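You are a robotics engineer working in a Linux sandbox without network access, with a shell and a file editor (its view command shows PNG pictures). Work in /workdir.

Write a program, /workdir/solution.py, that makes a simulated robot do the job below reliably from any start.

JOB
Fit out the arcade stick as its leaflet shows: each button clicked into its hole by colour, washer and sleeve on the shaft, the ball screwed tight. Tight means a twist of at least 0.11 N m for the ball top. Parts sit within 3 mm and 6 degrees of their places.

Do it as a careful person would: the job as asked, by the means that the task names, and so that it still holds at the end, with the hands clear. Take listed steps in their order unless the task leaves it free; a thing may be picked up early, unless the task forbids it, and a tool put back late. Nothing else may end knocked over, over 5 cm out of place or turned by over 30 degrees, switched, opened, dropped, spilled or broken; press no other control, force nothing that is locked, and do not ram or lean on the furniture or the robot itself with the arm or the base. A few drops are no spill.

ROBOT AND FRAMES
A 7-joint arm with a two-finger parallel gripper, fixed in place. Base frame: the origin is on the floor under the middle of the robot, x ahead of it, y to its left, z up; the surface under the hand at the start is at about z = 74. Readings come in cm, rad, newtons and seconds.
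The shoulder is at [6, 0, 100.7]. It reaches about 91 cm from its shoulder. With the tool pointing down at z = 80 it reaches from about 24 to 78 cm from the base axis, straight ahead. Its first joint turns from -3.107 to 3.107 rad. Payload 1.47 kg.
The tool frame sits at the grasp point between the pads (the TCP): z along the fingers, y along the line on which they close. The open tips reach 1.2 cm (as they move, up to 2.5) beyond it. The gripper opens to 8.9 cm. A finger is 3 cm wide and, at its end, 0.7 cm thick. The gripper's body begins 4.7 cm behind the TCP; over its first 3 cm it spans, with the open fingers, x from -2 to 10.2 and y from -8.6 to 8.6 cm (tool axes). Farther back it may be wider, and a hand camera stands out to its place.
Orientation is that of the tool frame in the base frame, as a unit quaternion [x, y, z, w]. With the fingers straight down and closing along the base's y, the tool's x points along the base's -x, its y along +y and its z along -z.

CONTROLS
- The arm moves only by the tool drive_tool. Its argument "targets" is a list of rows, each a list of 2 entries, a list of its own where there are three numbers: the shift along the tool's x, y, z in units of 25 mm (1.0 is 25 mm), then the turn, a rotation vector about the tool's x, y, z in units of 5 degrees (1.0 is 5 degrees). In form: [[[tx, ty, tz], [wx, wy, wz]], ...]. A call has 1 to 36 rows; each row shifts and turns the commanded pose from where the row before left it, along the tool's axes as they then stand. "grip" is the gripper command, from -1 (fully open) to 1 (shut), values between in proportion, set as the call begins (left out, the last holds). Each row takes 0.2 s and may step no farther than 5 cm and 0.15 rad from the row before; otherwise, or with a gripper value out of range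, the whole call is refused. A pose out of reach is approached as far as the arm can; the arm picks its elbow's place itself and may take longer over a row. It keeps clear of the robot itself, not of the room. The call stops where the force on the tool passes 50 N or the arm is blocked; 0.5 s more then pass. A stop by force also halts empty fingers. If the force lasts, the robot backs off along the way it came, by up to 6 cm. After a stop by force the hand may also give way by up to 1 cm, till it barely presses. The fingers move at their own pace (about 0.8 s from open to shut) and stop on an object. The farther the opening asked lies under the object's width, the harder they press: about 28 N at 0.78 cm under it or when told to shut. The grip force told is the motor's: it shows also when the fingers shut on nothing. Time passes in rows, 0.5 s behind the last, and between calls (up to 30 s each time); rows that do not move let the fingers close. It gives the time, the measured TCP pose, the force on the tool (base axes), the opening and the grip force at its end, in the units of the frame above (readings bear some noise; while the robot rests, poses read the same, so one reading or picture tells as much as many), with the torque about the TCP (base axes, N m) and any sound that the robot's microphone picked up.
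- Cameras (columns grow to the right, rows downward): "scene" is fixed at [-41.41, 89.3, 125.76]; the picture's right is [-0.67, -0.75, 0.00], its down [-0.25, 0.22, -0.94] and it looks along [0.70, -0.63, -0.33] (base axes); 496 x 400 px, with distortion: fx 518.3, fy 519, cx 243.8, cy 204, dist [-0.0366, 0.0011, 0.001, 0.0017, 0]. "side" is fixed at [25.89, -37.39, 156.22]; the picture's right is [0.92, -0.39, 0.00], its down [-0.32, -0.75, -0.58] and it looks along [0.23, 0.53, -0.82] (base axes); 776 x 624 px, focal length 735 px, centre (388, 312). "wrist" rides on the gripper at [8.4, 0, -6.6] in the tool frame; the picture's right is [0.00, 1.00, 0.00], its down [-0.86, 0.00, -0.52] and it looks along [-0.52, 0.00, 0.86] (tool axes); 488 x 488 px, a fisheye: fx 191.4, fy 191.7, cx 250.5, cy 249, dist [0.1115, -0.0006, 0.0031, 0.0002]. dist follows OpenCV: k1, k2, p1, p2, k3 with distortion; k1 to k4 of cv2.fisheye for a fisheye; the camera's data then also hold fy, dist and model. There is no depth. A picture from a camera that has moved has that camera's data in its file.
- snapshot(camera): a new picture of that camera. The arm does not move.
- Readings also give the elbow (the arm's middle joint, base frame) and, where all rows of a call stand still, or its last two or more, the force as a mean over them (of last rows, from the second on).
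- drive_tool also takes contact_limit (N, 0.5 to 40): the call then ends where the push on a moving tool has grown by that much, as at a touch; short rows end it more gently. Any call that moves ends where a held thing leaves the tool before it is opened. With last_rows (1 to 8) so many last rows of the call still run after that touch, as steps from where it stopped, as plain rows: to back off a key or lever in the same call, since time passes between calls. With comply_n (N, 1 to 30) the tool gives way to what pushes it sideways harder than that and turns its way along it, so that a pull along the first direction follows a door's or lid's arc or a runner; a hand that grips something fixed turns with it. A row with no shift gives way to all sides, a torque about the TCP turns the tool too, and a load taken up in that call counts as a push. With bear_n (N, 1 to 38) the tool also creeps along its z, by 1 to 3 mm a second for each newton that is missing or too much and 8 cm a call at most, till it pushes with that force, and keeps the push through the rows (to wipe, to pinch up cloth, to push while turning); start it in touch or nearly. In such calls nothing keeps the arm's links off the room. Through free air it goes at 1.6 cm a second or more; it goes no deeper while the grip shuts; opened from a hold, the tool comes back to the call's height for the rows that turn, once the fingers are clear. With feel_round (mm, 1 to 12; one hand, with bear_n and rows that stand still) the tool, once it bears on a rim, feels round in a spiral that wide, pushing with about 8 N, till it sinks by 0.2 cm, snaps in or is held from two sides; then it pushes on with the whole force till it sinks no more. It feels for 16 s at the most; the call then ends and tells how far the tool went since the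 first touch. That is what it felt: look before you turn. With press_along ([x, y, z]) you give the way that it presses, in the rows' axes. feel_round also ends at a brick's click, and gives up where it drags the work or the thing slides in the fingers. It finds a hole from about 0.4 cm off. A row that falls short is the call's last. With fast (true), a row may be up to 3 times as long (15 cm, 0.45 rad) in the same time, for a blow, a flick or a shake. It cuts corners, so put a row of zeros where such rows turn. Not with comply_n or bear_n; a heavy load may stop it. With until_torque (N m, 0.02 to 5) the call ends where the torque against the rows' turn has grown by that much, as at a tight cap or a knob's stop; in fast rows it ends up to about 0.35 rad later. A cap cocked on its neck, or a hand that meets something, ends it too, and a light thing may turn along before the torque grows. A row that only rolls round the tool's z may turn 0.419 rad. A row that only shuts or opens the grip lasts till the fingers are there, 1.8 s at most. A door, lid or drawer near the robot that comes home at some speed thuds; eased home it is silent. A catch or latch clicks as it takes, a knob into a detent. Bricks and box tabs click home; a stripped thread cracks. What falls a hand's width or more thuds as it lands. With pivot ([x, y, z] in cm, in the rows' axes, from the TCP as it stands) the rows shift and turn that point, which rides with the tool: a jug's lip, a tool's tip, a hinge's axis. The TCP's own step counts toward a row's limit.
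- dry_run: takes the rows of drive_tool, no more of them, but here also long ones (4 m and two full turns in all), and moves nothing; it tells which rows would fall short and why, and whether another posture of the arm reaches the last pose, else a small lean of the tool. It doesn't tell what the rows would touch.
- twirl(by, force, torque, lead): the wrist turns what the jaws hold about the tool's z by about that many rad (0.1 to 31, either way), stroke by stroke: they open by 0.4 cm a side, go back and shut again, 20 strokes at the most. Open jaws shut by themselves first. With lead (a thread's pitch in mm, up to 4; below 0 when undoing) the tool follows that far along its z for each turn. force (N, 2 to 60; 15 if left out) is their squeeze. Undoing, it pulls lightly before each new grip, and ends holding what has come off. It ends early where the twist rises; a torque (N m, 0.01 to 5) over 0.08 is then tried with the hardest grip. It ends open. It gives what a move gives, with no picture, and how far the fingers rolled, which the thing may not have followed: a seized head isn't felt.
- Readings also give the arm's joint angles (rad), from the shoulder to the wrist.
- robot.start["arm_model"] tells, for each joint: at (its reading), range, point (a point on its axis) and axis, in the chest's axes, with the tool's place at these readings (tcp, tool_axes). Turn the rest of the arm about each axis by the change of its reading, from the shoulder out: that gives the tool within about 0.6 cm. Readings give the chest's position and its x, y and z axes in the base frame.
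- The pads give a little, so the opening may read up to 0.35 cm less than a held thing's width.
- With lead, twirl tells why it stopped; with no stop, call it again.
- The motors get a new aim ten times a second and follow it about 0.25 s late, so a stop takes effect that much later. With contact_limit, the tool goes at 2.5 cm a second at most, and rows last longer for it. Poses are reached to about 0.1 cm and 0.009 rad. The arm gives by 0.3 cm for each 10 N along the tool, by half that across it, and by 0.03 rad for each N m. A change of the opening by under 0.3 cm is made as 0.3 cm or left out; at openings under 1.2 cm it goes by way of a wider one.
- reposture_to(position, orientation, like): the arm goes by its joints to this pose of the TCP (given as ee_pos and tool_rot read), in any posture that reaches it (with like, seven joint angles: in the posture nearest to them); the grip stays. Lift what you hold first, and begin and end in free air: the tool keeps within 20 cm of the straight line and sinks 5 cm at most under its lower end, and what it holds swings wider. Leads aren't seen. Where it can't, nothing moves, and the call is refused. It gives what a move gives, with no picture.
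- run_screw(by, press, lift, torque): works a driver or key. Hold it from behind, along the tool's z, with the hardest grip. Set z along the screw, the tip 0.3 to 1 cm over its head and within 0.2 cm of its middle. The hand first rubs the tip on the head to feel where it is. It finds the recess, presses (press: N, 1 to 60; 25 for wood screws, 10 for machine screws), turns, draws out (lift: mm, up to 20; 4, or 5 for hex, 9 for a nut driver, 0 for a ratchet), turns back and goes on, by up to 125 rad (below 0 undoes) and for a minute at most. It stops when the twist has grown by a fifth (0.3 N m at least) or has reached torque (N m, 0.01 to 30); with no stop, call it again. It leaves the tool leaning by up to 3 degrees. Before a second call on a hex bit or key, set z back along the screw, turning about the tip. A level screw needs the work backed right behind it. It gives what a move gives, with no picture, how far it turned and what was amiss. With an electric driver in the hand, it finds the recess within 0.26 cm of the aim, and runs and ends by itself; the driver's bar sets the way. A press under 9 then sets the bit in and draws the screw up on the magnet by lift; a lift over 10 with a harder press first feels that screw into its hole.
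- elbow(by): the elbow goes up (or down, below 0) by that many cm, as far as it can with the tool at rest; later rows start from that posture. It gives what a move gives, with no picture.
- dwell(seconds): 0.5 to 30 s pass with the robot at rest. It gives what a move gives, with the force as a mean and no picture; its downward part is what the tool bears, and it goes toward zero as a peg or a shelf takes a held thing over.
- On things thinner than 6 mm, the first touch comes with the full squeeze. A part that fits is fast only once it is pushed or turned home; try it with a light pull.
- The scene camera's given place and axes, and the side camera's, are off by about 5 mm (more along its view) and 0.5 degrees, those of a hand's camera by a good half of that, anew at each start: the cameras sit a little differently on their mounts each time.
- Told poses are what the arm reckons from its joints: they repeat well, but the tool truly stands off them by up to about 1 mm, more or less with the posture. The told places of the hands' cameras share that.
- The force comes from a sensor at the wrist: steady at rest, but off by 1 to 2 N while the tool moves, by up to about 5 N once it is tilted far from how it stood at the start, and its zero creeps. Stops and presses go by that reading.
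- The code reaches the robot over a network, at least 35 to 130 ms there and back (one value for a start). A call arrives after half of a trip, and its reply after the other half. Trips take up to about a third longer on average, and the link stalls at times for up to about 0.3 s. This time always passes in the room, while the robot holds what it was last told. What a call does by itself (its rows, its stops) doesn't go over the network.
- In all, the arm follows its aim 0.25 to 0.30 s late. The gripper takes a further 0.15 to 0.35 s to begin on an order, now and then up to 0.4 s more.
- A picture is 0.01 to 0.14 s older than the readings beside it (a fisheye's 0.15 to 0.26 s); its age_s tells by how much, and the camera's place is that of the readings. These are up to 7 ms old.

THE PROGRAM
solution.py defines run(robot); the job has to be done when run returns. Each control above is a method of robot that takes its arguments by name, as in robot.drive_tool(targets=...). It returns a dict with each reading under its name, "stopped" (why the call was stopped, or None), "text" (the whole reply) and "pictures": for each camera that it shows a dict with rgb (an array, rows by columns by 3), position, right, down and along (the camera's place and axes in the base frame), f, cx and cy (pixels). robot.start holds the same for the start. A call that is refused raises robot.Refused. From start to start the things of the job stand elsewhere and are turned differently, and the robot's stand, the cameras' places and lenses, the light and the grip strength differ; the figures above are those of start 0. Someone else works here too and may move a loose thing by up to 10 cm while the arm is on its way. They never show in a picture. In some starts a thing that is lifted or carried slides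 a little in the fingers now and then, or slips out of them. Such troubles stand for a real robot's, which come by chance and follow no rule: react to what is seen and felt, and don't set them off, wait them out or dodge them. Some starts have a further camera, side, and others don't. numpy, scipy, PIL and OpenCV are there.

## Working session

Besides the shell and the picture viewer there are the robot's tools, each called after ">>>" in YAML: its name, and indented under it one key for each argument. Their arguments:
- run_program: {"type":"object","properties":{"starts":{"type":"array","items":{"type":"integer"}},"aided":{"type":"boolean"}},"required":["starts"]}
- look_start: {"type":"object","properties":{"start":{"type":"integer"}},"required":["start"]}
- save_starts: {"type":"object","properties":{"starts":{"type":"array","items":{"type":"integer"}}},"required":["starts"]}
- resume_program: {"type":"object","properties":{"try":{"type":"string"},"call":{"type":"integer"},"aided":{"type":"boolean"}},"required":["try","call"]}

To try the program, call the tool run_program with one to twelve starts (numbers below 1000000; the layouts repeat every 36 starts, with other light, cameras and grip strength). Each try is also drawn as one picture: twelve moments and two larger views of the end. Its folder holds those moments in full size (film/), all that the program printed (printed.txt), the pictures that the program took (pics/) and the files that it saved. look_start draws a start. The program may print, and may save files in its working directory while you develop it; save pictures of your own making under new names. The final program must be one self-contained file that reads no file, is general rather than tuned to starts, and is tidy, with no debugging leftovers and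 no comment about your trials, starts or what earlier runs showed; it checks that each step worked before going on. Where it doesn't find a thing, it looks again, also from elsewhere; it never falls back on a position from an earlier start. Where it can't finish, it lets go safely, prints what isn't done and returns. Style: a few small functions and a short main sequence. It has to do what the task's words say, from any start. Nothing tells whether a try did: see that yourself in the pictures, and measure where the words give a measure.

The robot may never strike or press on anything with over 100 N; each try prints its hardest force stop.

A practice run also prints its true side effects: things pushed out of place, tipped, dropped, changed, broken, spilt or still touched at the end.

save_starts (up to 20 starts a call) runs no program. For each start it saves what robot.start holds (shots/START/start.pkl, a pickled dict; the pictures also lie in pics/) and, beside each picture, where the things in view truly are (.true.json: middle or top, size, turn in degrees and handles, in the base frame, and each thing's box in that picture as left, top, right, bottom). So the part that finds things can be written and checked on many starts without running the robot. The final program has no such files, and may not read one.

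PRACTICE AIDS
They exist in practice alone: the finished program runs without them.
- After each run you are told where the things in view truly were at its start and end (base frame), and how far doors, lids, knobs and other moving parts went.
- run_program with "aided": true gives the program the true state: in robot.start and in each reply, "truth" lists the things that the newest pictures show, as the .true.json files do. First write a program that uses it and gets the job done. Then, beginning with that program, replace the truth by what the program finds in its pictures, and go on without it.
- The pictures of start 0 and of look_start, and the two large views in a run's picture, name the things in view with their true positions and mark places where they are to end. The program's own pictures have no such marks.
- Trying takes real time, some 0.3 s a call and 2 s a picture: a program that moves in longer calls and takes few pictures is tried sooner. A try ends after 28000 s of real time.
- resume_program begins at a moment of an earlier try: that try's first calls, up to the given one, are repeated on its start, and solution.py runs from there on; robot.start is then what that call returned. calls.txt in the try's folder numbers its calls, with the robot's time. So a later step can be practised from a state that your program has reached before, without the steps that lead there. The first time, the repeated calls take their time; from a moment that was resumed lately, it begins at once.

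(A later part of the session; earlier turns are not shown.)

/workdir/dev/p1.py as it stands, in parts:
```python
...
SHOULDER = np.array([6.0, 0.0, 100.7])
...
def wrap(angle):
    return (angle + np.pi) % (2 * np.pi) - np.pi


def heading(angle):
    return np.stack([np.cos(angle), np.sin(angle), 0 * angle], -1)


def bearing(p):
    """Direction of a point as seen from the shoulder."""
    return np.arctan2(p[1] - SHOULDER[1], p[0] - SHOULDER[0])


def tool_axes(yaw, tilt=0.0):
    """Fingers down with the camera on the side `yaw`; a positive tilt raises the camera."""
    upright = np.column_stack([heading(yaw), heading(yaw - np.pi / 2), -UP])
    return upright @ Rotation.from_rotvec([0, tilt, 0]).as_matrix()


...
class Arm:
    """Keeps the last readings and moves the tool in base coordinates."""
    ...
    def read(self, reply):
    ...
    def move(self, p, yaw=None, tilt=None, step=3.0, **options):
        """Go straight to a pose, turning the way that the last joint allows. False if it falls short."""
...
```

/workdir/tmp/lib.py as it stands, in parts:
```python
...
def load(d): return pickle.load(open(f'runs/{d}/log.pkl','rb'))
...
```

```bash
cd /workdir && cat dev/p2.py
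```

```text
# ---------------------------------------------------------------- the parts

@dataclass(frozen=True)
class Shape:
    """A round part. Heights count along its axis from where the fingers take it."""
    profile: tuple      # (radius, height), from the bottom up
    overlap: float      # how far the finger tips reach past the grip
    ends: tuple = ()    # (radius, height) of circles that stand out on an end turned to the eye
    rim: tuple = ()     # (radius, height) of an edge that also shows inside the outline

    @property
    def width(self):
        return 2 * max(radius for radius, _ in self.profile)

    @property
    def bottom(self):
        return self.profile[0][1]

    @property
    def top(self):
        return self.profile[-1][1]

    def radius_at(self, heights):
        return np.interp(heights, *np.array(self.profile).T[::-1], left=0, right=0)

    def rests(self):
        """The ways it can rest, in groups: its axes and the height of its centre."""
        if self is BALL:
            return [([UP], -self.bottom)]
        if self is WASHER:
            return [([UP], -self.bottom), ([UP], RAIL_HEIGHT - TRAY_FLOOR - self.bottom)]
        lying = heading(np.arange(0, 2 * np.pi, np.pi / 10))
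        if self is SLEEVE:
            return [([UP], -self.bottom), (lying[:10], self.width / 2)]
        return [([UP], -self.bottom), ([-UP], self.top), (unit(lying + 0.1 * UP), self.width / 2),
                (unit(lying[::2] + 0.75 * UP), self.width / 2)]

    def outline(self, eye):
        """Points and tangents of the edges seen from `eye`, all in the part's own frame."""
        if self is BALL:
            radius, distance = self.width / 2, np.linalg.norm(eye)
            circle = ring(UP * radius ** 2 / distance, radius * np.sqrt(1 - (radius / distance) ** 2))
            return tuple(vectors @ frame_round(eye).T for vectors in circle)
        ends = [(radius, height) for radius, height in self.ends if np.sign(height) * unit(eye)[2] > 0.35]
        pieces = [ring(height * UP, radius) for radius, height in self.profile
                  if all(abs(height - end) > 0.2 for _, end in ends)]
        heights = np.arange(self.bottom + 0.3, self.top - 0.2, 0.15)
        heights = heights[self.radius_at(heights + 0.1) == self.radius_at(heights - 0.1)]
        radii = self.radius_at(heights)
        spread = np.arccos(radii / np.maximum(np.hypot(*eye[:2]), radii))
        for side in (-spread, spread):
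            points = radii[:, None] * heading(np.arctan2(eye[1], eye[0]) + side) + heights[:, None] * UP
            pieces.append((points, 0 * points + UP))
        points, tangents = join(pieces)
        steps = np.arange(-4, 4, 0.06)
        probes = points[:, None] + unit(eye - points)[:, None] * steps[:, None]
        solid = np.hypot(probes[..., 0], probes[..., 1]) < self.radius_at(probes[..., 2]) - 0.015
        if self.rim:
            solid[np.ix_(points[:, 2] == self.rim[1], steps < 0)] = False
        contour = points[~solid.any(1)], tangents[~solid.any(1)]
        return join([contour] + [ring(height * UP, radius) for radius, height in ends])

    def outline_at(self, centre, axis, eye):
        own = frame_round(axis)
        points, tangents = self.outline((eye - centre) @ own)
        return centre + points @ own.T, tangents @ own.T


def button_shape(radius):
    return Shape(((radius - 0.3, -2.08), (radius - 0.18, -1.9), (radius - 0.18, -0.08), (radius, -0.05),
                  (radius, 0.11), (radius - 0.34, 0.3), (radius - 0.34, 0.58), (radius / 2, 0.76)),
                 0.5, ((radius - 0.3, -2.08),), (radius, 0.11))


BUTTON, SMALL_BUTTON = button_shape(1.66), button_shape(1.35)
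WASHER = Shape(((1.9, -0.08), (1.9, 0.08)), 0.35)
SLEEVE = Shape(((0.7, -1.2), (0.7, 1.2)), 0.2, ((0.48, -1.2), (0.48, 1.2)))
BALL = Shape(((1.0, -1.45), (1.75, 0.0), (0, 1.75)), 0.8)


@dataclass(frozen=True)
class Kind:
    """A part of the kit; its tint is log red/green, blue/green and brightness against the panel."""
    name: str
    shape: Shape
    tint: tuple


RED = Kind("red button", BUTTON, (0.85, -0.1, -0.4))
YELLOW = Kind("yellow button", BUTTON, (0.17, -0.8, -0.15))
GREEN = Kind("green button", BUTTON, (-0.52, -0.4, -0.4))
BLUE = Kind("blue button", BUTTON, (-0.32, 0.38, -0.3))
WHITE = Kind("white button", SMALL_BUTTON, (0.03, -0.05, 0.15))
DUST_WASHER = Kind("dust washer", WASHER, (0.03, -0.05, -0.9))
SHAFT_SLEEVE = Kind("shaft sleeve", SLEEVE, (0.02, -0.06, -0.15))
BALL_TOP = Kind("ball top", BALL, (0.9, -0.1, -0.5))
KINDS = [RED, YELLOW, GREEN, BLUE, WHITE, DUST_WASHER, SHAFT_SLEEVE, BALL_TOP]
LEAFLET_BUTTONS = list(zip([RED, YELLOW, GREEN, BLUE, BLUE, GREEN, RED, YELLOW, WHITE],
                           BIG_HOLES + [START_HOLE]))


@dataclass(eq=False)
class Part:
    kind: Kind
    centre: np.ndarray
    axis: np.ndarray
    score: float = 0.0
    floor: float = 0.0

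    def moved(self, origin, axes):
        """The part, given in a frame with this origin and these axes, in the outer frame."""
        return replace(self, centre=origin + axes @ self.centre, axis=axes @ self.axis)

    def within(self, origin, axes):
        return self.moved(-origin @ axes, axes.T)

    @property
    def middle(self):
        return self.centre + self.axis * (self.kind.shape.bottom + self.kind.shape.top) / 2

    @property
    def lean(self):
        return np.arccos(np.clip(self.axis[2], -1, 1))

    def apart(self, other):
        return np.linalg.norm(self.middle - other.middle)

    def outline(self, eye):
        return self.kind.shape.outline_at(self.centre, self.axis, eye)

    def fitted(self, views, spread, frame=np.eye(3), reaches=(3, 2, 1.5)):
        """The part as it best fits the views; `spread` bounds its shifts and turns in `frame`."""
        own = frame_round(self.axis)

        def pose(x):
            return self.centre + frame @ x[:3], Rotation.from_rotvec(frame @ x[3:]).as_matrix() @ own

        def outline(x, view):
            centre, axes = pose(x)
            return self.kind.shape.outline((view.eye - centre) @ axes)

        def place(x, view, points):
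            centre, axes = pose(x)
            return centre + points @ axes.T

        x, shares = fit_edges(views, outline, place, np.zeros(6), np.array(spread), reaches)
        centre, axes = pose(x)
        return replace(self, centre=centre, axis=axes[:, 2], score=shares.min())


def spot_parts(view, case, on_panel):
    """Everything in a view that looks like a part resting on the panel, or else on a tray or the mat."""
    floor = case.pose[2] if on_panel else case.table + TRAY_FLOOR
    drop = view.eye[2] - floor - 1.5
    plan = Plan(view, view.eye - drop * UP, drop, drop / 180)
    over_case = (abs(case.local(view.crossing(plan.points, case.pose[2]))[..., :2]) < CASE_HALF).all(2)
    parts = []
    for shape in (BUTTON, SMALL_BUTTON, WASHER, SLEEVE, BALL):
        for axes, height in shape.rests():
            centre = np.r_[view.eye[:2], floor + height]
            outlines = [shape.outline_at(centre, axis, view.eye) for axis in axes]
            matches = np.array([plan.match(view.crossing(points, floor + 1.5) - view.eye, tangents)
                                for points, tangents in outlines]) * (over_case == on_panel)
            colour = plan.mean(0.75 * shape.width)
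            if shape is SLEEVE and len(axes) == 1:  # a standing sleeve is a light ring round a dark bore
                colour = plan.mean(shape.width)
                matches *= np.clip((colour - plan.mean(0.5)).mean(2) / 0.4, 0, 1)
                colour += 0.2 * (colour - plan.mean(0.5))
            for kind in (kind for kind in KINDS if kind.shape is shape and case.lacks(kind)):
                unlike = (((tint(colour - case.colour) - kind.tint) / [0.25, 0.25, 0.65]) ** 2).sum(2)
                score = matches.max(0) * np.exp(-unlike ** 2 / 4)
                for row, column in plan.peaks(score, 0.4, 5):
                    best = matches[:, row, column].argmax()
                    found = view.crossing(plan.points[row, column], outlines[best][0][:, 2].mean())
                    part = Part(kind, np.r_[found[:2], centre[2]], axes[best], score[row, column], floor)
                    parts.append(part if on_panel or not on_mat(view, case, part) else lowered(view, part))
    return [part for part in parts if not case.holds(part)]


def on_mat(view, case, part):
    """True if the part has the blue mat all round it."""
    points = part.outline(view.eye)[0]
    middle = np.r_[part.centre[:2], points[:, 2].mean()]
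    around = view.sample(view.project(points + 0.45 * unit(points - middle))[None])[0]
    return np.median(tint(np.log(around + 12) - case.colour) @ [-1, 1, 0]) > 0.2


def lowered(view, part):
    return replace(part, centre=view.crossing(part.centre, part.centre[2] - TRAY_FLOOR), floor=part.floor - TRAY_FLOOR)


# ---------------------------------------------------------------- the case

class Case:
    """The case's pose (x, y, panel height, yaw), its open holes and the parts fitted so far."""

    def __init__(self):
        self.pose = np.array([0, 0, TABLE_GUESS + CASE_HEIGHT, 0])
        self.holes = {**dict.fromkeys(BIG_HOLES, 1.53), START_HOLE: 1.22, SHAFT: 1.11}
        self.parts = []
        self.lever = SHAFT_HEIGHT
        self.colour = None

    @property
    def table(self):
        return self.pose[2] - CASE_HEIGHT

    @property
    def forward(self):
        """The direction across the case that leads away from the robot."""
        return self.pose[3] + np.pi / 2 * np.sign(np.sin(bearing(self.pose) - self.pose[3]))

    def at(self, spot, height=0.0):
        return self.place(self.pose, None, np.array([*spot, height]))

    def local(self, points):
        return (points - self.pose[:3]) @ Rotation.from_rotvec(self.pose[3] * UP).as_matrix()

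    @staticmethod
    def place(pose, view, points):
        return pose[:3] + points @ Rotation.from_rotvec(pose[3] * UP).as_matrix().T

    def outline(self, pose, view):
        points, tangents = join([ring(np.array([*hole, 0]), radius) for hole, radius in self.holes.items()]
                                + [part.outline(self.local(view.eye)) for part in self.parts])
        return points[points[:, 2] >= 0], tangents[points[:, 2] >= 0]

    def add(self, kind, hole, height):
        self.holes.pop(hole, None)
        self.parts.append(Part(kind, np.array([*hole, height]), UP))

    def lacks(self, kind):
        return sum(part.kind is kind for part in self.parts) < (2 if kind.shape is BUTTON else 1)

    def bears(self, part):
        return part.floor > self.table + CASE_HEIGHT / 2

    def holds(self, part):
        """True if what was seen there is the lever or a part already fitted."""
        x, y, height = self.local(part.middle)
        taken = [(fitted.centre[:2], 2.0) for fitted in self.parts if fitted.kind is not DUST_WASHER]
        return height > 0 and any(np.hypot(*np.subtract(spot, (x, y))) < reach for spot, reach in taken + [(SHAFT, 1.1)])

    def room(self, points):
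        """The least distance of these points from the case with its buttons and lever."""
        local = self.local(points)
        boxes = [((0, 0, -3), (*CASE_HALF, 3)), ((4.9, -0.3, 0), (7.4, 4.4, 0.6)),
                 ((*SHAFT, 0), (0.7, 0.7, SHAFT_HEIGHT))]
        return min(np.linalg.norm(np.maximum(abs(local - middle) - half, 0), axis=1).min()
                   for middle, half in boxes)

    def overhang(self, points):
        """How far these points reach into where the leaflet may lean, close behind the case."""
        ahead = (points - self.pose[:3]) @ heading(self.forward) - 0.55 * (points[:, 2] - self.table)
        return max(ahead.max() - CASE_HALF[1], 0)

    def search(self, view):
        """Look for the pattern of the eight big holes anywhere in a view."""
        plan = Plan(view, np.r_[view.tool[:2], self.pose[2]], 45, 0.15)
        score = np.max([plan.match(*ring(0, radius)) for radius in (1.4, 1.52, 1.64)], 0)
        spots = np.array([complex(*plan.points[cell][:2]) for cell in plan.peaks(score, 0.4, 40)])
        holes = np.array([complex(*hole) for hole in BIG_HOLES])
        best, pose = 6.0, None
        for (a, b), (i, j) in itertools.product(itertools.permutations(spots, 2), ((0, 3), (4, 7), (1, 7))):
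            turn = (b - a) / (holes[j] - holes[i])
            if abs(abs(turn) - 1) < 0.12:
                expected = a + (holes - holes[i]) * turn
                votes = np.exp(-(abs(expected[:, None] - spots).min(1) / 0.5) ** 2).sum()
                if votes > best:
                    middle = expected.mean() - holes.mean() * turn / abs(turn)
                    best, pose = votes, [middle.real, middle.imag, self.pose[2], np.angle(turn)]
        if pose is not None:
            self.pose = np.array(pose)
        return pose is not None

    def track(self, view):
        """Refine the pose in a view. False if the case isn't where it was."""
        pose, shares = fit_edges([view], self.outline, self.place, self.pose, np.array([1, 1, 0.001, 0.1]))
        if shares[0] > 0.55:
            self.pose = np.r_[pose[:2], self.pose[2], pose[3]]
        return shares[0] > 0.55
```

```bash
cd /workdir && ls runs | tail -20 && cat dev/dbg.py && cat dev/e7.py dev/e8.py && tail -40 runs/019_start16/notes.txt
```

```text
013_start21
013_start23
013_start24
013_start25
013_start26
013_start8
014_start8
015_start8
016_start8
017_start24
017_start25
017_start8
018_start15
018_start16
018_start17
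018_start22
019_start15
019_start16
019_start17
019_start22


# ---- debug layer (development only)
import pickle, sys, traceback
LOG, NOTES, G = [], [], {}
def _note(*a): NOTES.append(f"{G['arm'].reply.get('time_s', 0):7.1f} #{G.get('n', 0)} " + ' '.join(str(np.round(x, 2).tolist()) if isinstance(x, (np.ndarray, float)) else str(x) for x in a))
def _stack(n=2): return [f.name for f in traceback.extract_stack()[:-n] if f.name[0] not in '<_'][-4:]
_read = Arm.read
def read(self, reply):
    G['arm'] = self; G['n'] = G.get('n', -1) + 1; r = _read(self, reply)
    if reply.get('stopped') or reply.get('heard'): _note('   ', '/'.join(_stack()), self.p, 'open', self.opening, 'F', reply['wrist_force'], reply.get('heard'), str(reply.get('stopped'))[:150], reply.get('fingers rolled', ''))
    short = [k + str(reply[k]) for k in reply if 'out of reach' in k]
    if short: _note('   SHORT', '/'.join(_stack()), self.p, self.joints, short[0][45:])
    return r
Arm.read = read
def look(self):
    self.rest()
    rep = self.robot.snapshot(camera="wrist"); pic = rep["pictures"]["wrist"]; G['n'] += 1
    c = G.get('case')
    LOG.append(dict(tag=_stack(1), pic=pic, p=self.p.copy(), axes=self.axes.copy(), opening=self.opening, mount=self.mount.copy(), truth=rep.get('truth') or [], t=self.reply['time_s'], n=G['n'], joints=self.joints,
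        pose=c.pose.copy(), colour=c.colour, fitted=[(p.kind.name, p.centre) for p in c.parts], held=self.held and (self.held.kind.name, self.held.centre.copy(), self.held.axis.copy())))
    return View(pic, self)
Arm.look = look
_init = Case.__init__
def init(self): _init(self); G['case'] = self
Case.__init__ = init
def _fmt(r):
    if isinstance(r, Part): return f"{r.kind.name}{r.centre.round(2).tolist()}{r.axis.round(2).tolist()}s{r.score:.2f}"
    if isinstance(r, Pose): return f"grasp rel{wrap(r.yaw - bearing(r.p)):.2f} t{r.tilt}"
    if isinstance(r, tuple): return ' '.join(_fmt(x) for x in r)
    return ''
def _wrap(name, extra=None):
    f = globals()[name]
    def _g(*a, **k):
        try: r = f(*a, **k)
        except Failed as e: _note(name, 'RAISED', e, 'open', G['arm'].opening, G['arm'].p); raise
        _note(name, f'v{len(LOG) - 1}', _fmt(r), *(extra(r, a) if extra else ())); return r
    globals()[name] = _g
_wrap('inspect'); _wrap('seen_in_hand'); _wrap('set_down'); _wrap('settled'); _wrap('confirm'); _wrap('fetch'); _wrap('placing_pose')
_wrap('calibrate', lambda r, a: (str(a[1].pose.round(3)), str(a[0].mount.round(4))))
_wrap('unwind', lambda r, a: (a[0].joints,)); _wrap('find_case'); _wrap('lift_out', lambda r, a: (_fmt(a[2]), a[0].opening))
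_wrap('survey', lambda r, a: (len(r),))
_wrap('pick', lambda r, a: (_fmt(a[0].held), a[0].opening))
_wrap('insert', lambda r, a: (a[1].local(a[0].p + a[0].axes @ (a[0].held.centre + a[0].held.kind.shape.bottom * a[0].held.axis)) - [*a[2], a[3]], 'F', a[0].reply['wrist_force']))
_fe = fit_edges
def fit_edges(views, outline, place, start, spread, *a, **k):
    x, sh = _fe(views, outline, place, start, spread, *a, **k)
    if len(x) == 10 or len(x) == 4 and spread[2] < .1: _note('  case', f'v{len(LOG) - 1}', str((x - start)[:4].round(3)), sh)
    return x, sh
_run = run
def run(robot):
    try: _run(robot)
    finally:
        pickle.dump(LOG, open('log.pkl', 'wb')); open('notes.txt', 'w').write('\n'.join(NOTES) + '\n')

# experiment: drop every part once on the way
_rng = np.random.default_rng()
_dropped = set()
_look_down = look_down
def look_down(arm, case, point, yaw, tilt=0.0):
    key = len(case.parts), arm.held and arm.held.kind.name
    if arm.held and key not in _dropped and arm.held.kind in DROP:
        _dropped.add(key)
        level = safe_level(arm, case, camera_over(point, 0, yaw, 0.0), arm.tilt); w = arm.held.kind.shape.width
        goal = camera_over(point, level, yaw, 0.0); f = _rng.uniform(0.0, 1.0)
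        arm.move(np.r_[arm.p[:2], level]); a = arm.p.copy()
        arm.move(a + f * (goal - a))
        arm.move(arm.p + 7 * unit(goal - a), step=2, grip=1 - 2 * (w + 0.5) / 8.9)
        arm.grip(w - 1); _note('DROPPED', key, a + f * (goal - a))
    return _look_down(arm, case, point, yaw, tilt)
DROP = KINDS
LEAFLET_BUTTONS = []
  519.8 #361 pick v70  blue button[-0.07, -0.02, 1.97][-0.75, 0.0, -0.66]s0.78 3.27
  519.8 #361 placing_pose v70 grasp rel0.73 t-0.8508378987076385
  525.2 #363    SHORT set_down/travel/move/drive [46.59, 14.12, 90.39] [0.67, 0.96, -0.497, 1.059, -3.028, -1.653, 2.545] nrow 16 (row 16: joint 5, 6 at its end (1 is at the shoulder); short by 0.4 cm and 0.035 rad)
  526.0 #364    SHORT travel/unwind/move/drive [46.51, 14.16, 90.8] [0.674, 0.956, -0.503, 1.058, -3.028, -1.662, 2.543] nrow 1 (row 1: joint 5, 6 at its end (1 is at the shoulder); short by 2.3 cm and 0.017 rad)
  526.8 #365    SHORT travel/unwind/move/drive [46.52, 14.16, 90.92] [0.675, 0.946, -0.504, 1.068, -3.025, -1.655, 2.541] nrow 1 (row 1: joint 5, 6 at its end (1 is at the shoulder); short by 2.5 cm and 0.0 rad)
  526.8 #365 unwind v70  [0.675, 0.946, -0.504, 1.068, -3.025, -1.655, 2.541]
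  527.6 #366    SHORT set_down/travel/move/drive [46.5, 14.15, 90.92] [0.675, 0.946, -0.504, 1.068, -3.025, -1.655, 2.541] nrow 1 (row 1: joint 5, 6 at its end (1 is at the shoulder); short by 1.5 cm and 0.105 rad)
  528.4 #367    SHORT travel/unwind/move/drive [46.5, 14.14, 91.05] [0.675, 0.944, -0.504, 1.068, -3.026, -1.656, 2.541] nrow 1 (row 1: joint 5, 6 at its end (1 is at the shoulder); short by 2.3 cm and 0.0 rad)
  529.2 #368    SHORT travel/unwind/move/drive [46.43, 14.08, 91.25] [0.675, 0.939, -0.506, 1.073, -3.026, -1.656, 2.539] nrow 1 (row 1: joint 5, 6 at its end (1 is at the shoulder); short by 2.2 cm and 0.0 rad)
  529.2 #368 unwind v70  [0.675, 0.939, -0.506, 1.073, -3.026, -1.656, 2.539]
  529.2 #368 set_down RAISED the way is blocked open 3.27 [46.43, 14.08, 91.25]
  529.2 #368 fetch RAISED the way is blocked open 3.27 [46.43, 14.08, 91.25]
  529.2 #368 placing_pose v70 grasp rel0.73 t-0.8508378987076385
  530.0 #369    SHORT set_down/travel/move/drive [46.35, 14.1, 91.23] [0.682, 0.934, -0.506, 1.08, -3.03, -1.653, 2.534] nrow 1 (row 1: joint 5, 6 at its end (1 is at the shoulder); short by 1.4 cm and 0.087 rad)
  530.8 #370    SHORT travel/unwind/move/drive [46.35, 14.12, 91.34] [0.681, 0.934, -0.506, 1.079, -3.032, -1.655, 2.534] nrow 1 (row 1: joint 5, 6 at its end (1 is at the shoulder); short by 2.2 cm and 0.0 rad)
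  531.6 #371    SHORT travel/unwind/move/drive [46.34, 14.14, 91.56] [0.681, 0.93, -0.508, 1.077, -3.032, -1.658, 2.532] nrow 1 (row 1: joint 5, 6 at its end (1 is at the shoulder); short by 2.1 cm and 0.0 rad)
  531.6 #371 unwind v70  [0.681, 0.93, -0.508, 1.077, -3.032, -1.658, 2.532]
  532.4 #372    SHORT set_down/travel/move/drive [46.29, 14.2, 91.55] [0.684, 0.929, -0.508, 1.08, -3.032, -1.658, 2.534] nrow 1 (row 1: joint 5, 6 at its end (1 is at the shoulder); short by 1.4 cm and 0.087 rad)
  533.2 #373    SHORT travel/unwind/move/drive [46.26, 14.18, 91.67] [0.684, 0.929, -0.51, 1.079, -3.032, -1.66, 2.534] nrow 1 (row 1: joint 5, 6 at its end (1 is at the shoulder); short by 2.0 cm and 0.0 rad)
  534.0 #374    SHORT travel/unwind/move/drive [46.19, 14.25, 91.85] [0.696, 0.918, -0.513, 1.091, -3.039, -1.653, 2.534] nrow 1 (row 1: joint 5, 6 at its end (1 is at the shoulder); short by 2.0 cm and 0.0 rad)
  534.0 #374 unwind v70  [0.696, 0.918, -0.513, 1.091, -3.039, -1.653, 2.534]
  534.0 #374 set_down RAISED the way is blocked open 3.27 [46.19, 14.25, 91.85]
  534.0 #374 placing_pose v70 grasp rel0.73 t-0.8508378987076385
  534.9 #375    SHORT set_down/travel/move/drive [46.19, 14.26, 91.85] [0.695, 0.918, -0.513, 1.091, -3.039, -1.653, 2.534] nrow 1 (row 1: joint 5, 6 at its end (1 is at the shoulder); short by 1.4 cm and 0.105 rad)
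  535.7 #376    SHORT travel/unwind/move/drive [46.2, 14.27, 91.96] [0.695, 0.918, -0.513, 1.089, -3.039, -1.656, 2.534] nrow 1 (row 1: joint 5, 6 at its end (1 is at the shoulder); short by 1.8 cm and 0.017 rad)
  536.5 #377    SHORT travel/unwind/move/drive [46.13, 14.19, 92.16] [0.698, 0.902, -0.515, 1.105, -3.039, -1.646, 2.531] nrow 1 (row 1: joint 5, 6 at its end (1 is at the shoulder); short by 1.9 cm and 0.017 rad)
  536.5 #377 unwind v70  [0.698, 0.902, -0.515, 1.105, -3.039, -1.646, 2.531]
  537.3 #378    SHORT set_down/travel/move/drive [46.14, 14.19, 92.15] [0.698, 0.902, -0.515, 1.105, -3.039, -1.646, 2.531] nrow 1 (row 1: joint 5, 6 at its end (1 is at the shoulder); short by 1.5 cm and 0.105 rad)
  538.1 #379    SHORT travel/unwind/move/drive [46.1, 14.2, 92.34] [0.698, 0.901, -0.517, 1.103, -3.039, -1.649, 2.531] nrow 1 (row 1: joint 5, 6 at its end (1 is at the shoulder); short by 1.7 cm and 0.017 rad)
  538.9 #380    SHORT travel/unwind/move/drive [46.14, 14.18, 92.44] [0.698, 0.901, -0.517, 1.101, -3.039, -1.653, 2.529] nrow 1 (row 1: joint 5, 6 at its end (1 is at the shoulder); short by 1.7 cm and 0.017 rad)
  538.9 #380 unwind v70  [0.698, 0.901, -0.517, 1.101, -3.039, -1.653, 2.529]
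  538.9 #380 set_down RAISED the way is blocked open 3.27 [46.14, 14.18, 92.44]
  538.9 #380 placing_pose v70 grasp rel0.73 t-0.8508378987076385
  539.7 #381    SHORT set_down/travel/move/drive [46.14, 14.18, 92.44] [0.698, 0.901, -0.517, 1.101, -3.039, -1.653, 2.529] nrow 1 (row 1: joint 5, 6 at its end (1 is at the shoulder); short by 1.5 cm and 0.105 rad)
  540.5 #382    SHORT travel/unwind/move/drive [45.99, 14.15, 92.77] [0.702, 0.892, -0.52, 1.107, -3.04, -1.655, 2.529] nrow 1 (row 1: joint 5, 6 at its end (1 is at the shoulder); short by 1.4 cm and 0.017 rad)
  541.3 #383    SHORT travel/unwind/move/drive [45.97, 14.15, 92.97] [0.703, 0.881, -0.52, 1.115, -3.039, -1.649, 2.527] nrow 1 (row 1: joint 5, 6 at its end (1 is at the shoulder); short by 1.6 cm and 0.017 rad)
  541.3 #383 placing_pose v70 grasp rel0.73 t-0.8508378987076385
  542.2 #384    SHORT set_down/travel/move/drive [45.98, 14.15, 92.96] [0.703, 0.881, -0.52, 1.115, -3.039, -1.649, 2.527] nrow 1 (row 1: joint 5, 6 at its end (1 is at the shoulder); short by 1.5 cm and 0.105 rad)
  543.0 #385    SHORT travel/unwind/move/drive [45.98, 14.15, 93.1] [0.703, 0.881, -0.522, 1.114, -3.039, -1.653, 2.527] nrow 1 (row 1: joint 5, 6 at its end (1 is at the shoulder); short by 2.7 cm and 0.017 rad)
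  543.8 #386    SHORT travel/unwind/move/drive [46.01, 14.15, 93.19] [0.702, 0.88, -0.522, 1.112, -3.039, -1.655, 2.525] nrow 1 (row 1: joint 5, 6 at its end (1 is at the shoulder); short by 1.4 cm and 0.017 rad)
```

```bash
cd /workdir && ls; ls runs/019_start16; tail -30 runs/019_start16/calls.txt | cut -c1-260; cat tmp/st.py
```

```text
build.sh
dev
pics
runs
shots
solution.py
start0
tmp
calls.txt
film
film.png
log.pkl
notes.txt
pics
printed.txt
solution.py
357 516.7 s drive_tool
358 517.5 s drive_tool
359 517.6 s snapshot
360 519.0 s drive_tool
361 519.8 s drive_tool
362 521.2 s drive_tool
363 525.2 s drive_tool
364 526.0 s drive_tool
365 526.8 s drive_tool
366 527.6 s drive_tool
367 528.4 s drive_tool
368 529.2 s drive_tool
369 530.0 s drive_tool
370 530.8 s drive_tool
371 531.6 s drive_tool
372 532.4 s drive_tool
373 533.2 s drive_tool
374 534.0 s drive_tool
375 534.9 s drive_tool
376 535.7 s drive_tool
377 536.5 s drive_tool
378 537.3 s drive_tool
379 538.1 s drive_tool
380 538.9 s drive_tool
381 539.7 s drive_tool
382 540.5 s drive_tool
383 541.3 s drive_tool
384 542.2 s drive_tool
385 543.0 s drive_tool
386 543.8 s drive_tool
import sys,re,glob
for d in sorted(glob.glob(f'runs/{sys.argv[1]}*')):
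    try: N=open(d+'/notes.txt').read().splitlines()
    except: continue
    ins=[re.search(r's(-?\d\.\d\d) grasp',l) for l in N if ' inspect v' in l]
    blocked=[l for l in N if 'insert/move/drive' in l and 'fit_ball' not in l]
    feel=[l for l in N if 'insert/rest' in l]
    conf=[re.search(r's(\d\.\d\d)$',l).group(1) for l in N if ' confirm v' in l]
    sh=[float(x) for l in N if '  case v' in l for x in re.findall(r'\[([\d\., ]+)\]$',l)[0].split(',')]
    print(d[5:],'insp',' '.join(m.group(1)[2:] for m in ins),'| blk',len(blocked),'feel',len(feel),'conf',conf,'minshare',min(sh,default=0),'raised',sum('RAISED' in l and 'fetch' not in l for l in N))
```

```bash
cd /workdir && grep -n "" runs/019_start16/notes.txt | sed -n '/ 4[6-9][0-9]\.[0-9] #\| 5[01][0-9]\.[0-9] #/p' | cut -c1-230 | tail -40; python3 -c "
import pickle,numpy as np
L=pickle.load(open('runs/019_start16/log.pkl','rb'))
for l in L[-14:]: print(l['n'],l['tag'][-2:],l['p'].round(1),l['axes'][:,2].round(2),l['joints'])
import glob
m=[]
for f in glob.glob('runs/01[3-9]*/log.pkl'):
    L=pickle.load(open(f,'rb'))
    if 'joints' not in L[0]: continue
    j=np.array([l['joints'] for l in L]); print(f,j.min(0),j.max(0))
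s=pickle.load(open('shots/0/start.pkl','rb')); 
print(s['arm_model'])
"
```

```text
112:  460.1 #318 settled v65 blue button[38.91, -18.71, 76.47][-0.0, -0.0, 1.0]s0.80
113:  460.1 #318 settled v65 blue button[38.7, -18.54, 75.15][0.0, -0.0, -1.0]s0.53
114:  460.1 #318 settled v65 blue button[38.29, -19.17, 76.05][-0.8, -0.6, -0.05]s0.38
115:  460.1 #318 settled v65 blue button[39.07, -17.94, 76.05][0.36, 0.89, 0.27]s0.48
116:  460.1 #318 settled v65 blue button[39.63, -18.98, 76.05][0.95, -0.17, 0.26]s0.43
117:  460.1 #318 settled v65 blue button[38.59, -18.92, 76.4][-0.51, -0.41, 0.75]s0.35
118:  460.1 #318 inspect v65 blue button[38.91, -18.71, 76.47][-0.0, -0.0, 1.0]s0.80 grasp rel1.05 t0
119:  466.6 #324 seen_in_hand v66 blue button[-0.05, -0.02, 1.92][-0.0, 0.0, -1.0]s0.85
120:  469.1 #326 pick v66  blue button[-0.03, -0.02, 1.99][-0.0, 0.0, -1.0]s0.80 3.27
121:  469.1 #326 fetch v66 
122:  469.1 #326 placing_pose v66 grasp rel1.05 t-0.002466071365218047
123:  473.4 #330 seen_in_hand v67 blue button[-0.07, -0.04, 1.99][-0.0, 0.0, -1.0]s0.88
124:  473.4 #330   case v67 [ 0.01  -0.025  0.     0.003] [0.97]
125:  480.1 #335 insert v67  [0.01, 0.03, -0.81] F [-0.2, -0.1, -0.2]
126:  488.7 #340     install/fit_button/move/drive [54.18, 0.86, 83.17] open 0.0 F [-0.8, 0.1, 1.3] snap stopped in row 10: the force on the tool changed by as much as was asked; the commanded pose now lies on the row's line, as f
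127:  501.8 #350 settled v69 blue button[57.24, -13.47, 76.47][-0.0, 0.0, 1.0]s0.61
128:  501.8 #350 settled v69 blue button[57.14, -13.62, 75.15][-0.0, -0.0, -1.0]s0.46
129:  501.8 #350 settled v69 blue button[56.46, -13.22, 76.05][-0.86, 0.5, 0.08]s0.78
130:  501.8 #350 settled v69 blue button[56.68, -14.11, 76.05][-0.57, -0.82, -0.0]s0.47
131:  501.8 #350 settled v69 blue button[57.6, -12.95, 76.05][0.57, 0.82, 0.01]s0.51
132:  501.8 #350 settled v69 blue button[56.9, -14.11, 76.39][-0.3, -0.67, 0.68]s0.43
133:  501.8 #350 settled v69 blue button[57.35, -13.05, 76.42][0.3, 0.74, 0.6]s0.51
134:  501.8 #350 inspect v69 blue button[56.46, -13.22, 76.05][-0.86, 0.5, 0.08]s0.78 grasp rel-0.28 t0.64
135:  517.5 #359 seen_in_hand v70 blue button[-0.06, -0.02, 1.98][-0.75, -0.0, -0.66]s0.76
136:  519.8 #361 pick v70  blue button[-0.07, -0.02, 1.97][-0.75, 0.0, -0.66]s0.78 3.27
137:  519.8 #361 placing_pose v70 grasp rel0.73 t-0.8508378987076385
290 ['look_down', 'look'] [59.2 -1.  85.7] [ 0. -0. -1.] [0.091, 0.333, -0.117, 1.948, 0.047, 0.86, -2.468]
295 ['survey', 'look'] [ 42.  -19.9  91. ] [ 0.37 -0.21 -0.9 ] [-0.456, -0.353, -0.059, 2.749, -0.063, 0.304, 0.047]
298 ['survey', 'look'] [ 40.6 -10.   91. ] [ 0.42 -0.12 -0.9 ] [-0.278, -0.576, -0.002, 2.918, -0.014, 0.346, 0.012]
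301 ['survey', 'look'] [39.6  1.5 91.1] [ 0.44  0.02 -0.9 ] [0.017, -0.709, 0.04, 2.988, 0.066, 0.41, -0.044]
304 ['survey', 'look'] [38.6 17.4 90.9] [ 0.38  0.2  -0.9 ] [0.389, -0.529, 0.133, 2.882, 0.155, 0.34, -0.106]
307 ['survey', 'look'] [38.3 29.5 91.1] [ 0.32  0.3  -0.9 ] [0.538, -0.265, 0.225, 2.672, 0.176, 0.278, -0.127]
310 ['survey', 'look'] [38.  39.9 91. ] [ 0.28  0.33 -0.9 ] [0.545, -0.012, 0.351, 2.417, -0.005, 0.288, 0.005]
314 ['look_down', 'look'] [ 34.6 -25.8  87.2] [-0.01  0.   -1.  ] [-0.035, -0.18, -0.695, 2.484, -0.162, 0.81, -1.597]
318 ['inspect', 'look'] [ 38.9 -18.8  81.9] [ 0.    0.01 -1.  ] [0.01, -0.042, -0.534, 2.564, -0.026, 0.611, -1.038]
324 ['pick', 'look'] [ 38.9 -18.7  78.5] [-0. -0. -1.] [0.012, 0.077, -0.517, 2.58, 0.075, 0.497, -1.107]
330 ['look_down', 'look'] [48.9 -2.7 85.7] [ 0.    0.01 -1.  ] [0.23, 0.03, -0.297, 2.351, 0.028, 0.759, -1.154]
346 ['look_down', 'look'] [ 54.  -21.6  86.9] [ 0.  0. -1.] [-0.101, 0.312, -0.347, 1.958, 0.136, 0.89, -1.749]
350 ['inspect', 'look'] [ 57.1 -13.4  81.9] [ 0. -0. -1.] [-0.047, 0.393, -0.225, 1.991, 0.126, 0.768, -1.89]
359 ['pick', 'look'] [ 55.5 -12.6  77.7] [ 0.51 -0.3  -0.8 ] [0.07, 0.41, -0.374, 2.176, -2.33, 0.045, 2.628]
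runs/019_start17/log.pkl [-1.789 -0.857 -2.028  0.791 -1.527 -0.407 -2.25 ] [3.063 1.072 2.595 2.73  1.527 1.656 2.532]
runs/017_start25/log.pkl [-0.623 -0.742 -0.485  1.571 -0.367  0.269 -2.63 ] [0.747 0.646 0.635 2.923 0.141 1.299 2.768]
runs/018_start15/log.pkl [-0.021 -0.407 -1.447  0.867 -0.559  0.185 -2.32 ] [2.176 1.323 1.089 2.573 0.819 1.775 2.653]
runs/018_start22/log.pkl [-2.279 -0.785 -2.051  1.042 -1.136  0.267 -2.37 ] [3.056 0.941 2.564 2.981 0.915 1.377 2.69 ]
runs/018_start16/log.pkl [-2.18  -0.801 -1.368  1.539 -1.96   0.08  -2.374] [1.52  1.388 2.03  2.991 1.981 1.532 2.496]
runs/019_start22/log.pkl [-2.32  -0.834 -2.962  0.857 -1.299 -1.232 -3.061] [2.981 1.597 2.203 2.978 3.056 1.585 2.396]
runs/018_start17/log.pkl [-0.578 -0.396 -0.401  0.846 -0.672  0.262 -2.253] [1.588 1.292 1.089 2.726 0.412 1.419 2.421]
runs/017_start8/log.pkl [-0.745 -0.616 -2.169  0.909 -0.632 -0.461 -2.641] [1.96  1.103 0.864 2.997 0.476 1.292 2.763]
runs/017_start24/log.pkl [ 0.796 -0.517 -1.438  0.927 -0.414  0.276 -2.62 ] [2.276 1.143 0.644 2.695 1.066 1.506 1.967]
runs/019_start16/log.pkl [-2.    -0.717 -0.695  1.796 -2.33   0.045 -2.635] [0.548 0.949 1.96  2.99  0.3   1.403 2.628]
runs/019_start15/log.pkl [ 0.515 -0.407 -1.093  1.285 -0.187  0.269 -2.327] [1.772 0.841 0.138 2.569 0.473 1.386 2.295]
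{'at': [0.93078, -0.17052, 0.0075, 1.9169, 0.00105, 1.39539, -2.20435], 'range': [[-3.05433, 3.05433], [-2.02458, 2.05949], [-3.05433, 3.05433], [-0.05236, 3.15905], [-3.05433, 3.05433], [-1.65806, 3.10669], [-3.05433, 3.05433]], 'point': [[6.0, 0.0, 0.0], [6.0, 0.0, 0.0], [3.03, -3.99, 28.88], [6.09, 0.19, 29.77], [26.83, 28.48, 31.41], [26.83, 28.48, 31.41], [31.32, 34.6, 21.71]], 'axis': [[0.0, 0.0, 1.0], [-0.8021, 0.5972, 0.0], [-0.1013, -0.1361, 0.9855], [-0.8065, 0.5912, -0.0013], [0.5823, 0.794, -0.1747], [-0.8064, 0.5914, -0.0002], [0.0, -0.0004, -1.0]], 'slides': [False, False, False, False, False, False, False], 'tcp': [31.32, 34.6, 6.73], 'tool_axes': [[-1.0, -0.0008, 0.0], [-0.0008, 1.0, -0.0004], [0.0, -0.0004, -1.0]]}
```

```bash
cd /workdir && cat runs/019_start16/printed.txt | tail -20 | cut -c1-400; grep -c . runs/019_start16/calls.txt; tail -5 runs/019_start16/notes.txt | cut -c1-300
cat > dev/e10.py <<'EOF'

def run(robot):
    arm = Arm(robot)
    print(arm.p, arm.yaw, arm.tilt, arm.joints)
    def attempt(spot, yaw, like=True):
        kw = dict(like=[bearing(spot), 0, 0, 2, 0, 1, wrap(bearing(spot) - yaw)]) if like else {}
        try:
            arm.read(arm.robot.reposture_to(position=spot.tolist(), orientation=Rotation.from_matrix(tool_axes(yaw)).as_quat().tolist(), **kw))
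            print('ok', spot, arm.p, arm.joints, arm.reply['text'][:300]); return True
        except robot.Refused as e:
            print('refused', spot, yaw, e); return False
    b = bearing(arm.p)
    for r, z in ((44, 96), (44, 105), (36, 110), (50, 115)):
        for yaw in (arm.yaw, b, b + 1.5, b - 1.5):
            if attempt(np.r_[(SHOULDER + r * heading(b))[:2], z], yaw): return
EOF
cat dev/p1.py dev/p2.py dev/p3.py dev/e10.py > solution.py
```

```text
    ~~~~~~^^^^^^^^^^^^^^^^^^^^^^^^^^^^^^^^^^^^^^^^^^^^^
  File "solution.py", line 663, in travel
    unwind(arm, case)
    ~~~~~~^^^^^^^^^^^
  File "solution.py", line 1222, in _g
    try: r = f(*a, **k)
             ~^^^^^^^^^
  File "solution.py", line 648, in unwind
    arm.read(arm.robot.reposture_to(
             ~~~~~~~~~~~~~~~~~~~~~~^
        position=spot.tolist(), orientation=Rotation.from_matrix(tool_axes(arm.yaw)).as_quat().tolist(),
        ^^^^^^^^^^^^^^^^^^^^^^^^^^^^^^^^^^^^^^^^^^^^^^^^^^^^^^^^^^^^^^^^^^^^^^^^^^^^^^^^^^^^^^^^^^^^^^^^
        like=[bearing(spot), 0, 0, 2, 0, 1, wrap(bearing(spot) - arm.yaw)]))
        ^^^^^^^^^^^^^^^^^^^^^^^^^^^^^^^^^^^^^^^^^^^^^^^^^^^^^^^^^^^^^^^^^^^
           ~~~~~~~~~~~~^^
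Refused: it found no way there; nothing moved
386
  541.3 #383    SHORT travel/unwind/move/drive [45.97, 14.15, 92.97] [0.703, 0.881, -0.52, 1.115, -3.039, -1.649, 2.527] nrow 1 (row 1: joint 5, 6 at its end (1 is at the shoulder); short by 1.6 cm and 0.017 rad)
  541.3 #383 placing_pose v70 grasp rel0.73 t-0.8508378987076385
  542.2 #384    SHORT set_down/travel/move/drive [45.98, 14.15, 92.96] [0.703, 0.881, -0.52, 1.115, -3.039, -1.649, 2.527] nrow 1 (row 1: joint 5, 6 at its end (1 is at the shoulder); short by 1.5 cm and 0.105 rad)
  543.0 #385    SHORT travel/unwind/move/drive [45.98, 14.15, 93.1] [0.703, 0.881, -0.522, 1.114, -3.039, -1.653, 2.527] nrow 1 (row 1: joint 5, 6 at its end (1 is at the shoulder); short by 2.7 cm and 0.017 rad)
  543.8 #386    SHORT travel/unwind/move/drive [46.01, 14.15, 93.19] [0.702, 0.88, -0.522, 1.112, -3.039, -1.655, 2.525] nrow 1 (row 1: joint 5, 6 at its end (1 is at the shoulder); short by 1.4 cm and 0.017 rad)
```

>>> resume_program:
  try: "019_start16"
  call: 363

```text
start 16: the program ran to its end; ended at 526 s after 16 calls; force stops 0; side effects: ar button3 is still touched; picture: runs/020_start16/film.png
truly, at the start (base frame, cm): arcade stick case middle [51.5, 11.3, 78.7], turned -86.0 degrees; dust washer middle [49.2, 37.0, 75.3], turned -90.0 degrees; shaft sleeve middle [53.5, 40.1, 75.6], turned 12.0 degrees; red arcade button middle [51.7, -17.8, 75.8], turned -86.0 degrees; yellow arcade button middle [38.4, -11.9, 75.8], turned -86.0 degrees; green arcade button middle [45.3, -18.3, 75.8], turned -86.0 degrees; blue arcade button middle [57.6, -10.6, 75.8], turned -86.0 degrees; blue arcade button middle [38.9, -18.7, 75.8], turned -86.0 degrees; green arcade button middle [51.2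, -11.0, 75.8], turned -86.0 degrees; red arcade button middle [44.8, -11.5, 75.8], turned -86.0 degrees; yellow arcade button middle [58.1, -17.3, 75.8], turned -86.0 degrees; small white button middle [36.4, 37.0, 75.8], turned -90.0 degrees; ball top middle [42.6, 37.0, 76.0], turned -90.0 degrees; battery cell middle [56.3, -34.4, 74.9], turned -90.0 degrees; button tray middle [48.3, -14.6, 74.5], turned -86.0 degrees; battery cell middle [60.3, -34.4, 74.9], turned -90.0 degrees
truly, at the end (base frame, cm): arcade stick case middle [51.5, 11.3, 78.7], turned -86.0 degrees; dust washer middle [49.2, 37.0, 75.3], turned -90.0 degrees; shaft sleeve middle [53.5, 40.1, 75.6], turned 12.0 degrees; red arcade button middle [50.5, -14.0, 76.0], turned -162.0 degrees; yellow arcade button middle [54.1, 8.5, 79.3], turned -78.0 degrees; green arcade button middle [54.4, 4.7, 79.3], turned -53.0 degrees; blue arcade button middle [46.1, 13.5, 88.0], turned -12.0 degrees; blue arcade button middle [54.1, 0.9, 79.3], turned -55.0 degrees; green arcade button middle [52.0, -20.4, 76.2], turned -169.0 degrees; red arcade button middle [52.4, 12.2, 79.3], turned -53.0 degrees; yellow arcade button middle [58.1, -17.3, 75.8], turned -84.0 degrees; small white button middle [36.4, 37.0, 75.8], turned -90.0 degrees; ball top middle [42.6, 37.0, 76.0], turned -90.0 degrees; lever tray middle [46.0, 37.0, 74.6], turned -90.0 degrees; button tray middle [48.3, -14.6, 74.5], turned -86.0 degrees; leaflet middle [75.6, -4.4, 87.3], turned -92.0 degrees
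[46.61 14.09 90.35] 0.8532281132889643 -0.5370316522570383 [0.67, 0.96, -0.497, 1.059, -3.028, -1.653, 2.545]
refused [47.56903216 14.42274472 96.        ] 0.8532281132889643 it found no way there; nothing moved
refused [47.56903216 14.42274472 96.        ] 0.3339630137311226 it found no way there; nothing moved
refused [47.56903216 14.42274472 96.        ] 1.8339630137311227 it found no way there; nothing moved
refused [47.56903216 14.42274472 96.        ] -1.1660369862688773 it found no way there; nothing moved
refused [ 47.56903216  14.42274472 105.        ] 0.8532281132889643 it found no way there; nothing moved
refused [ 47.56903216  14.42274472 105.        ] 0.3339630137311226 it found no way there; nothing moved
refused [ 47.56903216  14.42274472 105.        ] 1.8339630137311227 it found no way there; nothing moved
refused [ 47.56903216  14.42274472 105.        ] -1.1660369862688773 it found no way there; nothing moved
refused [ 40.01102631  11.8004275  110.        ] 0.8532281132889643 it found no way there; nothing moved
refused [ 40.01102631  11.8004275  110.        ] 0.3339630137311226 it found no way there; nothing moved
refused [ 40.01102631  11.8004275  110.        ] 1.8339630137311227 it found no way there; nothing moved
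refused [ 40.01102631  11.8004275  110.        ] -1.1660369862688773 it found no way there; nothing moved
refused [ 53.23753655  16.38948264 115.        ] 0.8532281132889643 it found no way there; nothing moved
refused [ 53.23753655  16.38948264 115.        ] 0.3339630137311226 it found no way there; nothing moved
refused [ 53.23753655  16.38948264 115.        ] 1.8339630137311227 it found no way there; nothing moved
refused [ 53.23753655  16.38948264 115.        ] -1.1660369862688773 it found no way there; nothing moved
```

```bash
cd /workdir && cat > dev/e10.py <<'EOF'

def run(robot):
    arm = Arm(robot)
    print(arm.p, arm.yaw, arm.tilt, arm.joints)
    def attempt(spot, yaw, like=True):
        kw = dict(like=[bearing(spot), 0, 0, 2, 0, 1, wrap(bearing(spot) - yaw)]) if like else {}
        try:
            arm.read(arm.robot.reposture_to(position=spot.tolist(), orientation=Rotation.from_matrix(tool_axes(yaw)).as_quat().tolist(), **kw))
            print('ok', spot, arm.p, arm.joints, arm.reply['text'][:300]); return True
        except robot.Refused as e:
            print('refused', spot, yaw, e); return False
    b = bearing(arm.p)
    spot = np.r_[(SHOULDER + 44 * heading(bearing(arm.p)))[:2], 95.8]
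    arm.move(np.r_[arm.p[:2], spot[2]]); print(arm.p, arm.joints)
    arm.move(spot); print(arm.p, arm.joints)
    for r, z in ((44, 96), (44, 105)):
        for yaw in (arm.yaw, b + 1.5, b - 1.5):
            if attempt(np.r_[(SHOULDER + r * heading(b))[:2], z], yaw): return
EOF
cat dev/p1.py dev/p2.py dev/p3.py dev/e10.py > solution.py
```

```text
(no output)
```

>>> resume_program:
  try: "019_start16"
  call: 361

```text
start 16: the program ran to its end; ended at 523 s after 8 calls; force stops 0; side effects: ar button3 is still touched; picture: runs/021_start16/film.png
truly, at the start (base frame, cm): arcade stick case middle [51.5, 11.3, 78.7], turned -86.0 degrees; dust washer middle [49.2, 37.0, 75.3], turned -90.0 degrees; shaft sleeve middle [53.5, 40.1, 75.6], turned 12.0 degrees; red arcade button middle [51.7, -17.8, 75.8], turned -86.0 degrees; yellow arcade button middle [38.4, -11.9, 75.8], turned -86.0 degrees; green arcade button middle [45.3, -18.3, 75.8], turned -86.0 degrees; blue arcade button middle [57.6, -10.6, 75.8], turned -86.0 degrees; blue arcade button middle [38.9, -18.7, 75.8], turned -86.0 degrees; green arcade button middle [51.2, -11.0, 75.8], turned -86.0 degrees; red arcade button middle [44.8, -11.5, 75.8], turned -86.0 degrees; yellow arcade button middle [58.1, -17.3, 75.8], turned -86.0 degrees; small white button middle [36.4, 37.0, 75.8], turned -90.0 degrees; ball top middle [42.6, 37.0, 76.0], turned -90.0 degrees; battery cell middle [56.3, -34.4, 74.9], turned -90.0 degrees; button tray middle [48.3, -14.6, 74.5], turned -86.0 degrees; battery cell middle [60.3, -34.4, 74.9], turned -90.0 degrees
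truly, at the end (base frame, cm): arcade stick case middle [51.5, 11.3, 78.7], turned -86.0 degrees; dust washer middle [49.2, 37.0, 75.3], turned -90.0 degrees; shaft sleeve middle [53.5, 40.1, 75.6], turned 12.0 degrees; red arcade button middle [50.5, -14.0, 76.0], turned -162.0 degrees; yellow arcade button middle [54.1, 8.5, 79.3], turned -78.0 degrees; green arcade button middle [54.4, 4.7, 79.3], turned -53.0 degrees; blue arcade button middle [50.3, -11.3, 94.0], turned -117.0 degrees; blue arcade button middle [54.1, 0.9, 79.3], turned -55.0 degrees; green arcade button middle [52.0, -20.4, 76.2], turned -169.0 degrees; red arcade button middle [52.4, 12.2, 79.3], turned -53.0 degrees; yellow arcade button middle [58.1, -17.3, 75.8], turned -84.0 degrees; small white button middle [36.4, 37.0, 75.8], turned -90.0 degrees; ball top middle [42.6, 37.0, 76.0], turned -90.0 degrees; button tray middle [48.3, -14.6, 74.5], turned -86.0 degrees; leaflet middle [75.6, -4.4, 87.3], turned -92.0 degrees; battery cell middle [56.3, -34.4, 74.9], turned -90.0 degrees
[ 53.92 -11.69  81.54] -0.5364493511761168 0.6345674757344643 [0.361, 0.297, -0.693, 2.279, -2.129, -0.024, 2.426]
[ 53.9  -11.6   95.86] [1.119, 0.691, -1.738, 2.091, -2.077, -0.705, 2.562]
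[ 48.7  -10.44  95.73] [1.388, 0.665, -1.972, 2.292, -2.112, -0.663, 2.515]
refused [ 48.74644409 -10.4279201   96.        ] -0.5356799100032077 it found no way there; nothing moved
refused [ 48.74644409 -10.4279201   96.        ] 1.2607251644794444 it found no way there; nothing moved
refused [ 48.74644409 -10.4279201   96.        ] -1.7392748355205556 it found no way there; nothing moved
refused [ 48.74644409 -10.4279201  105.        ] -0.5356799100032077 it found no way there; nothing moved
refused [ 48.74644409 -10.4279201  105.        ] 1.2607251644794444 it found no way there; nothing moved
refused [ 48.74644409 -10.4279201  105.        ] -1.7392748355205556 it found no way there; nothing moved
```

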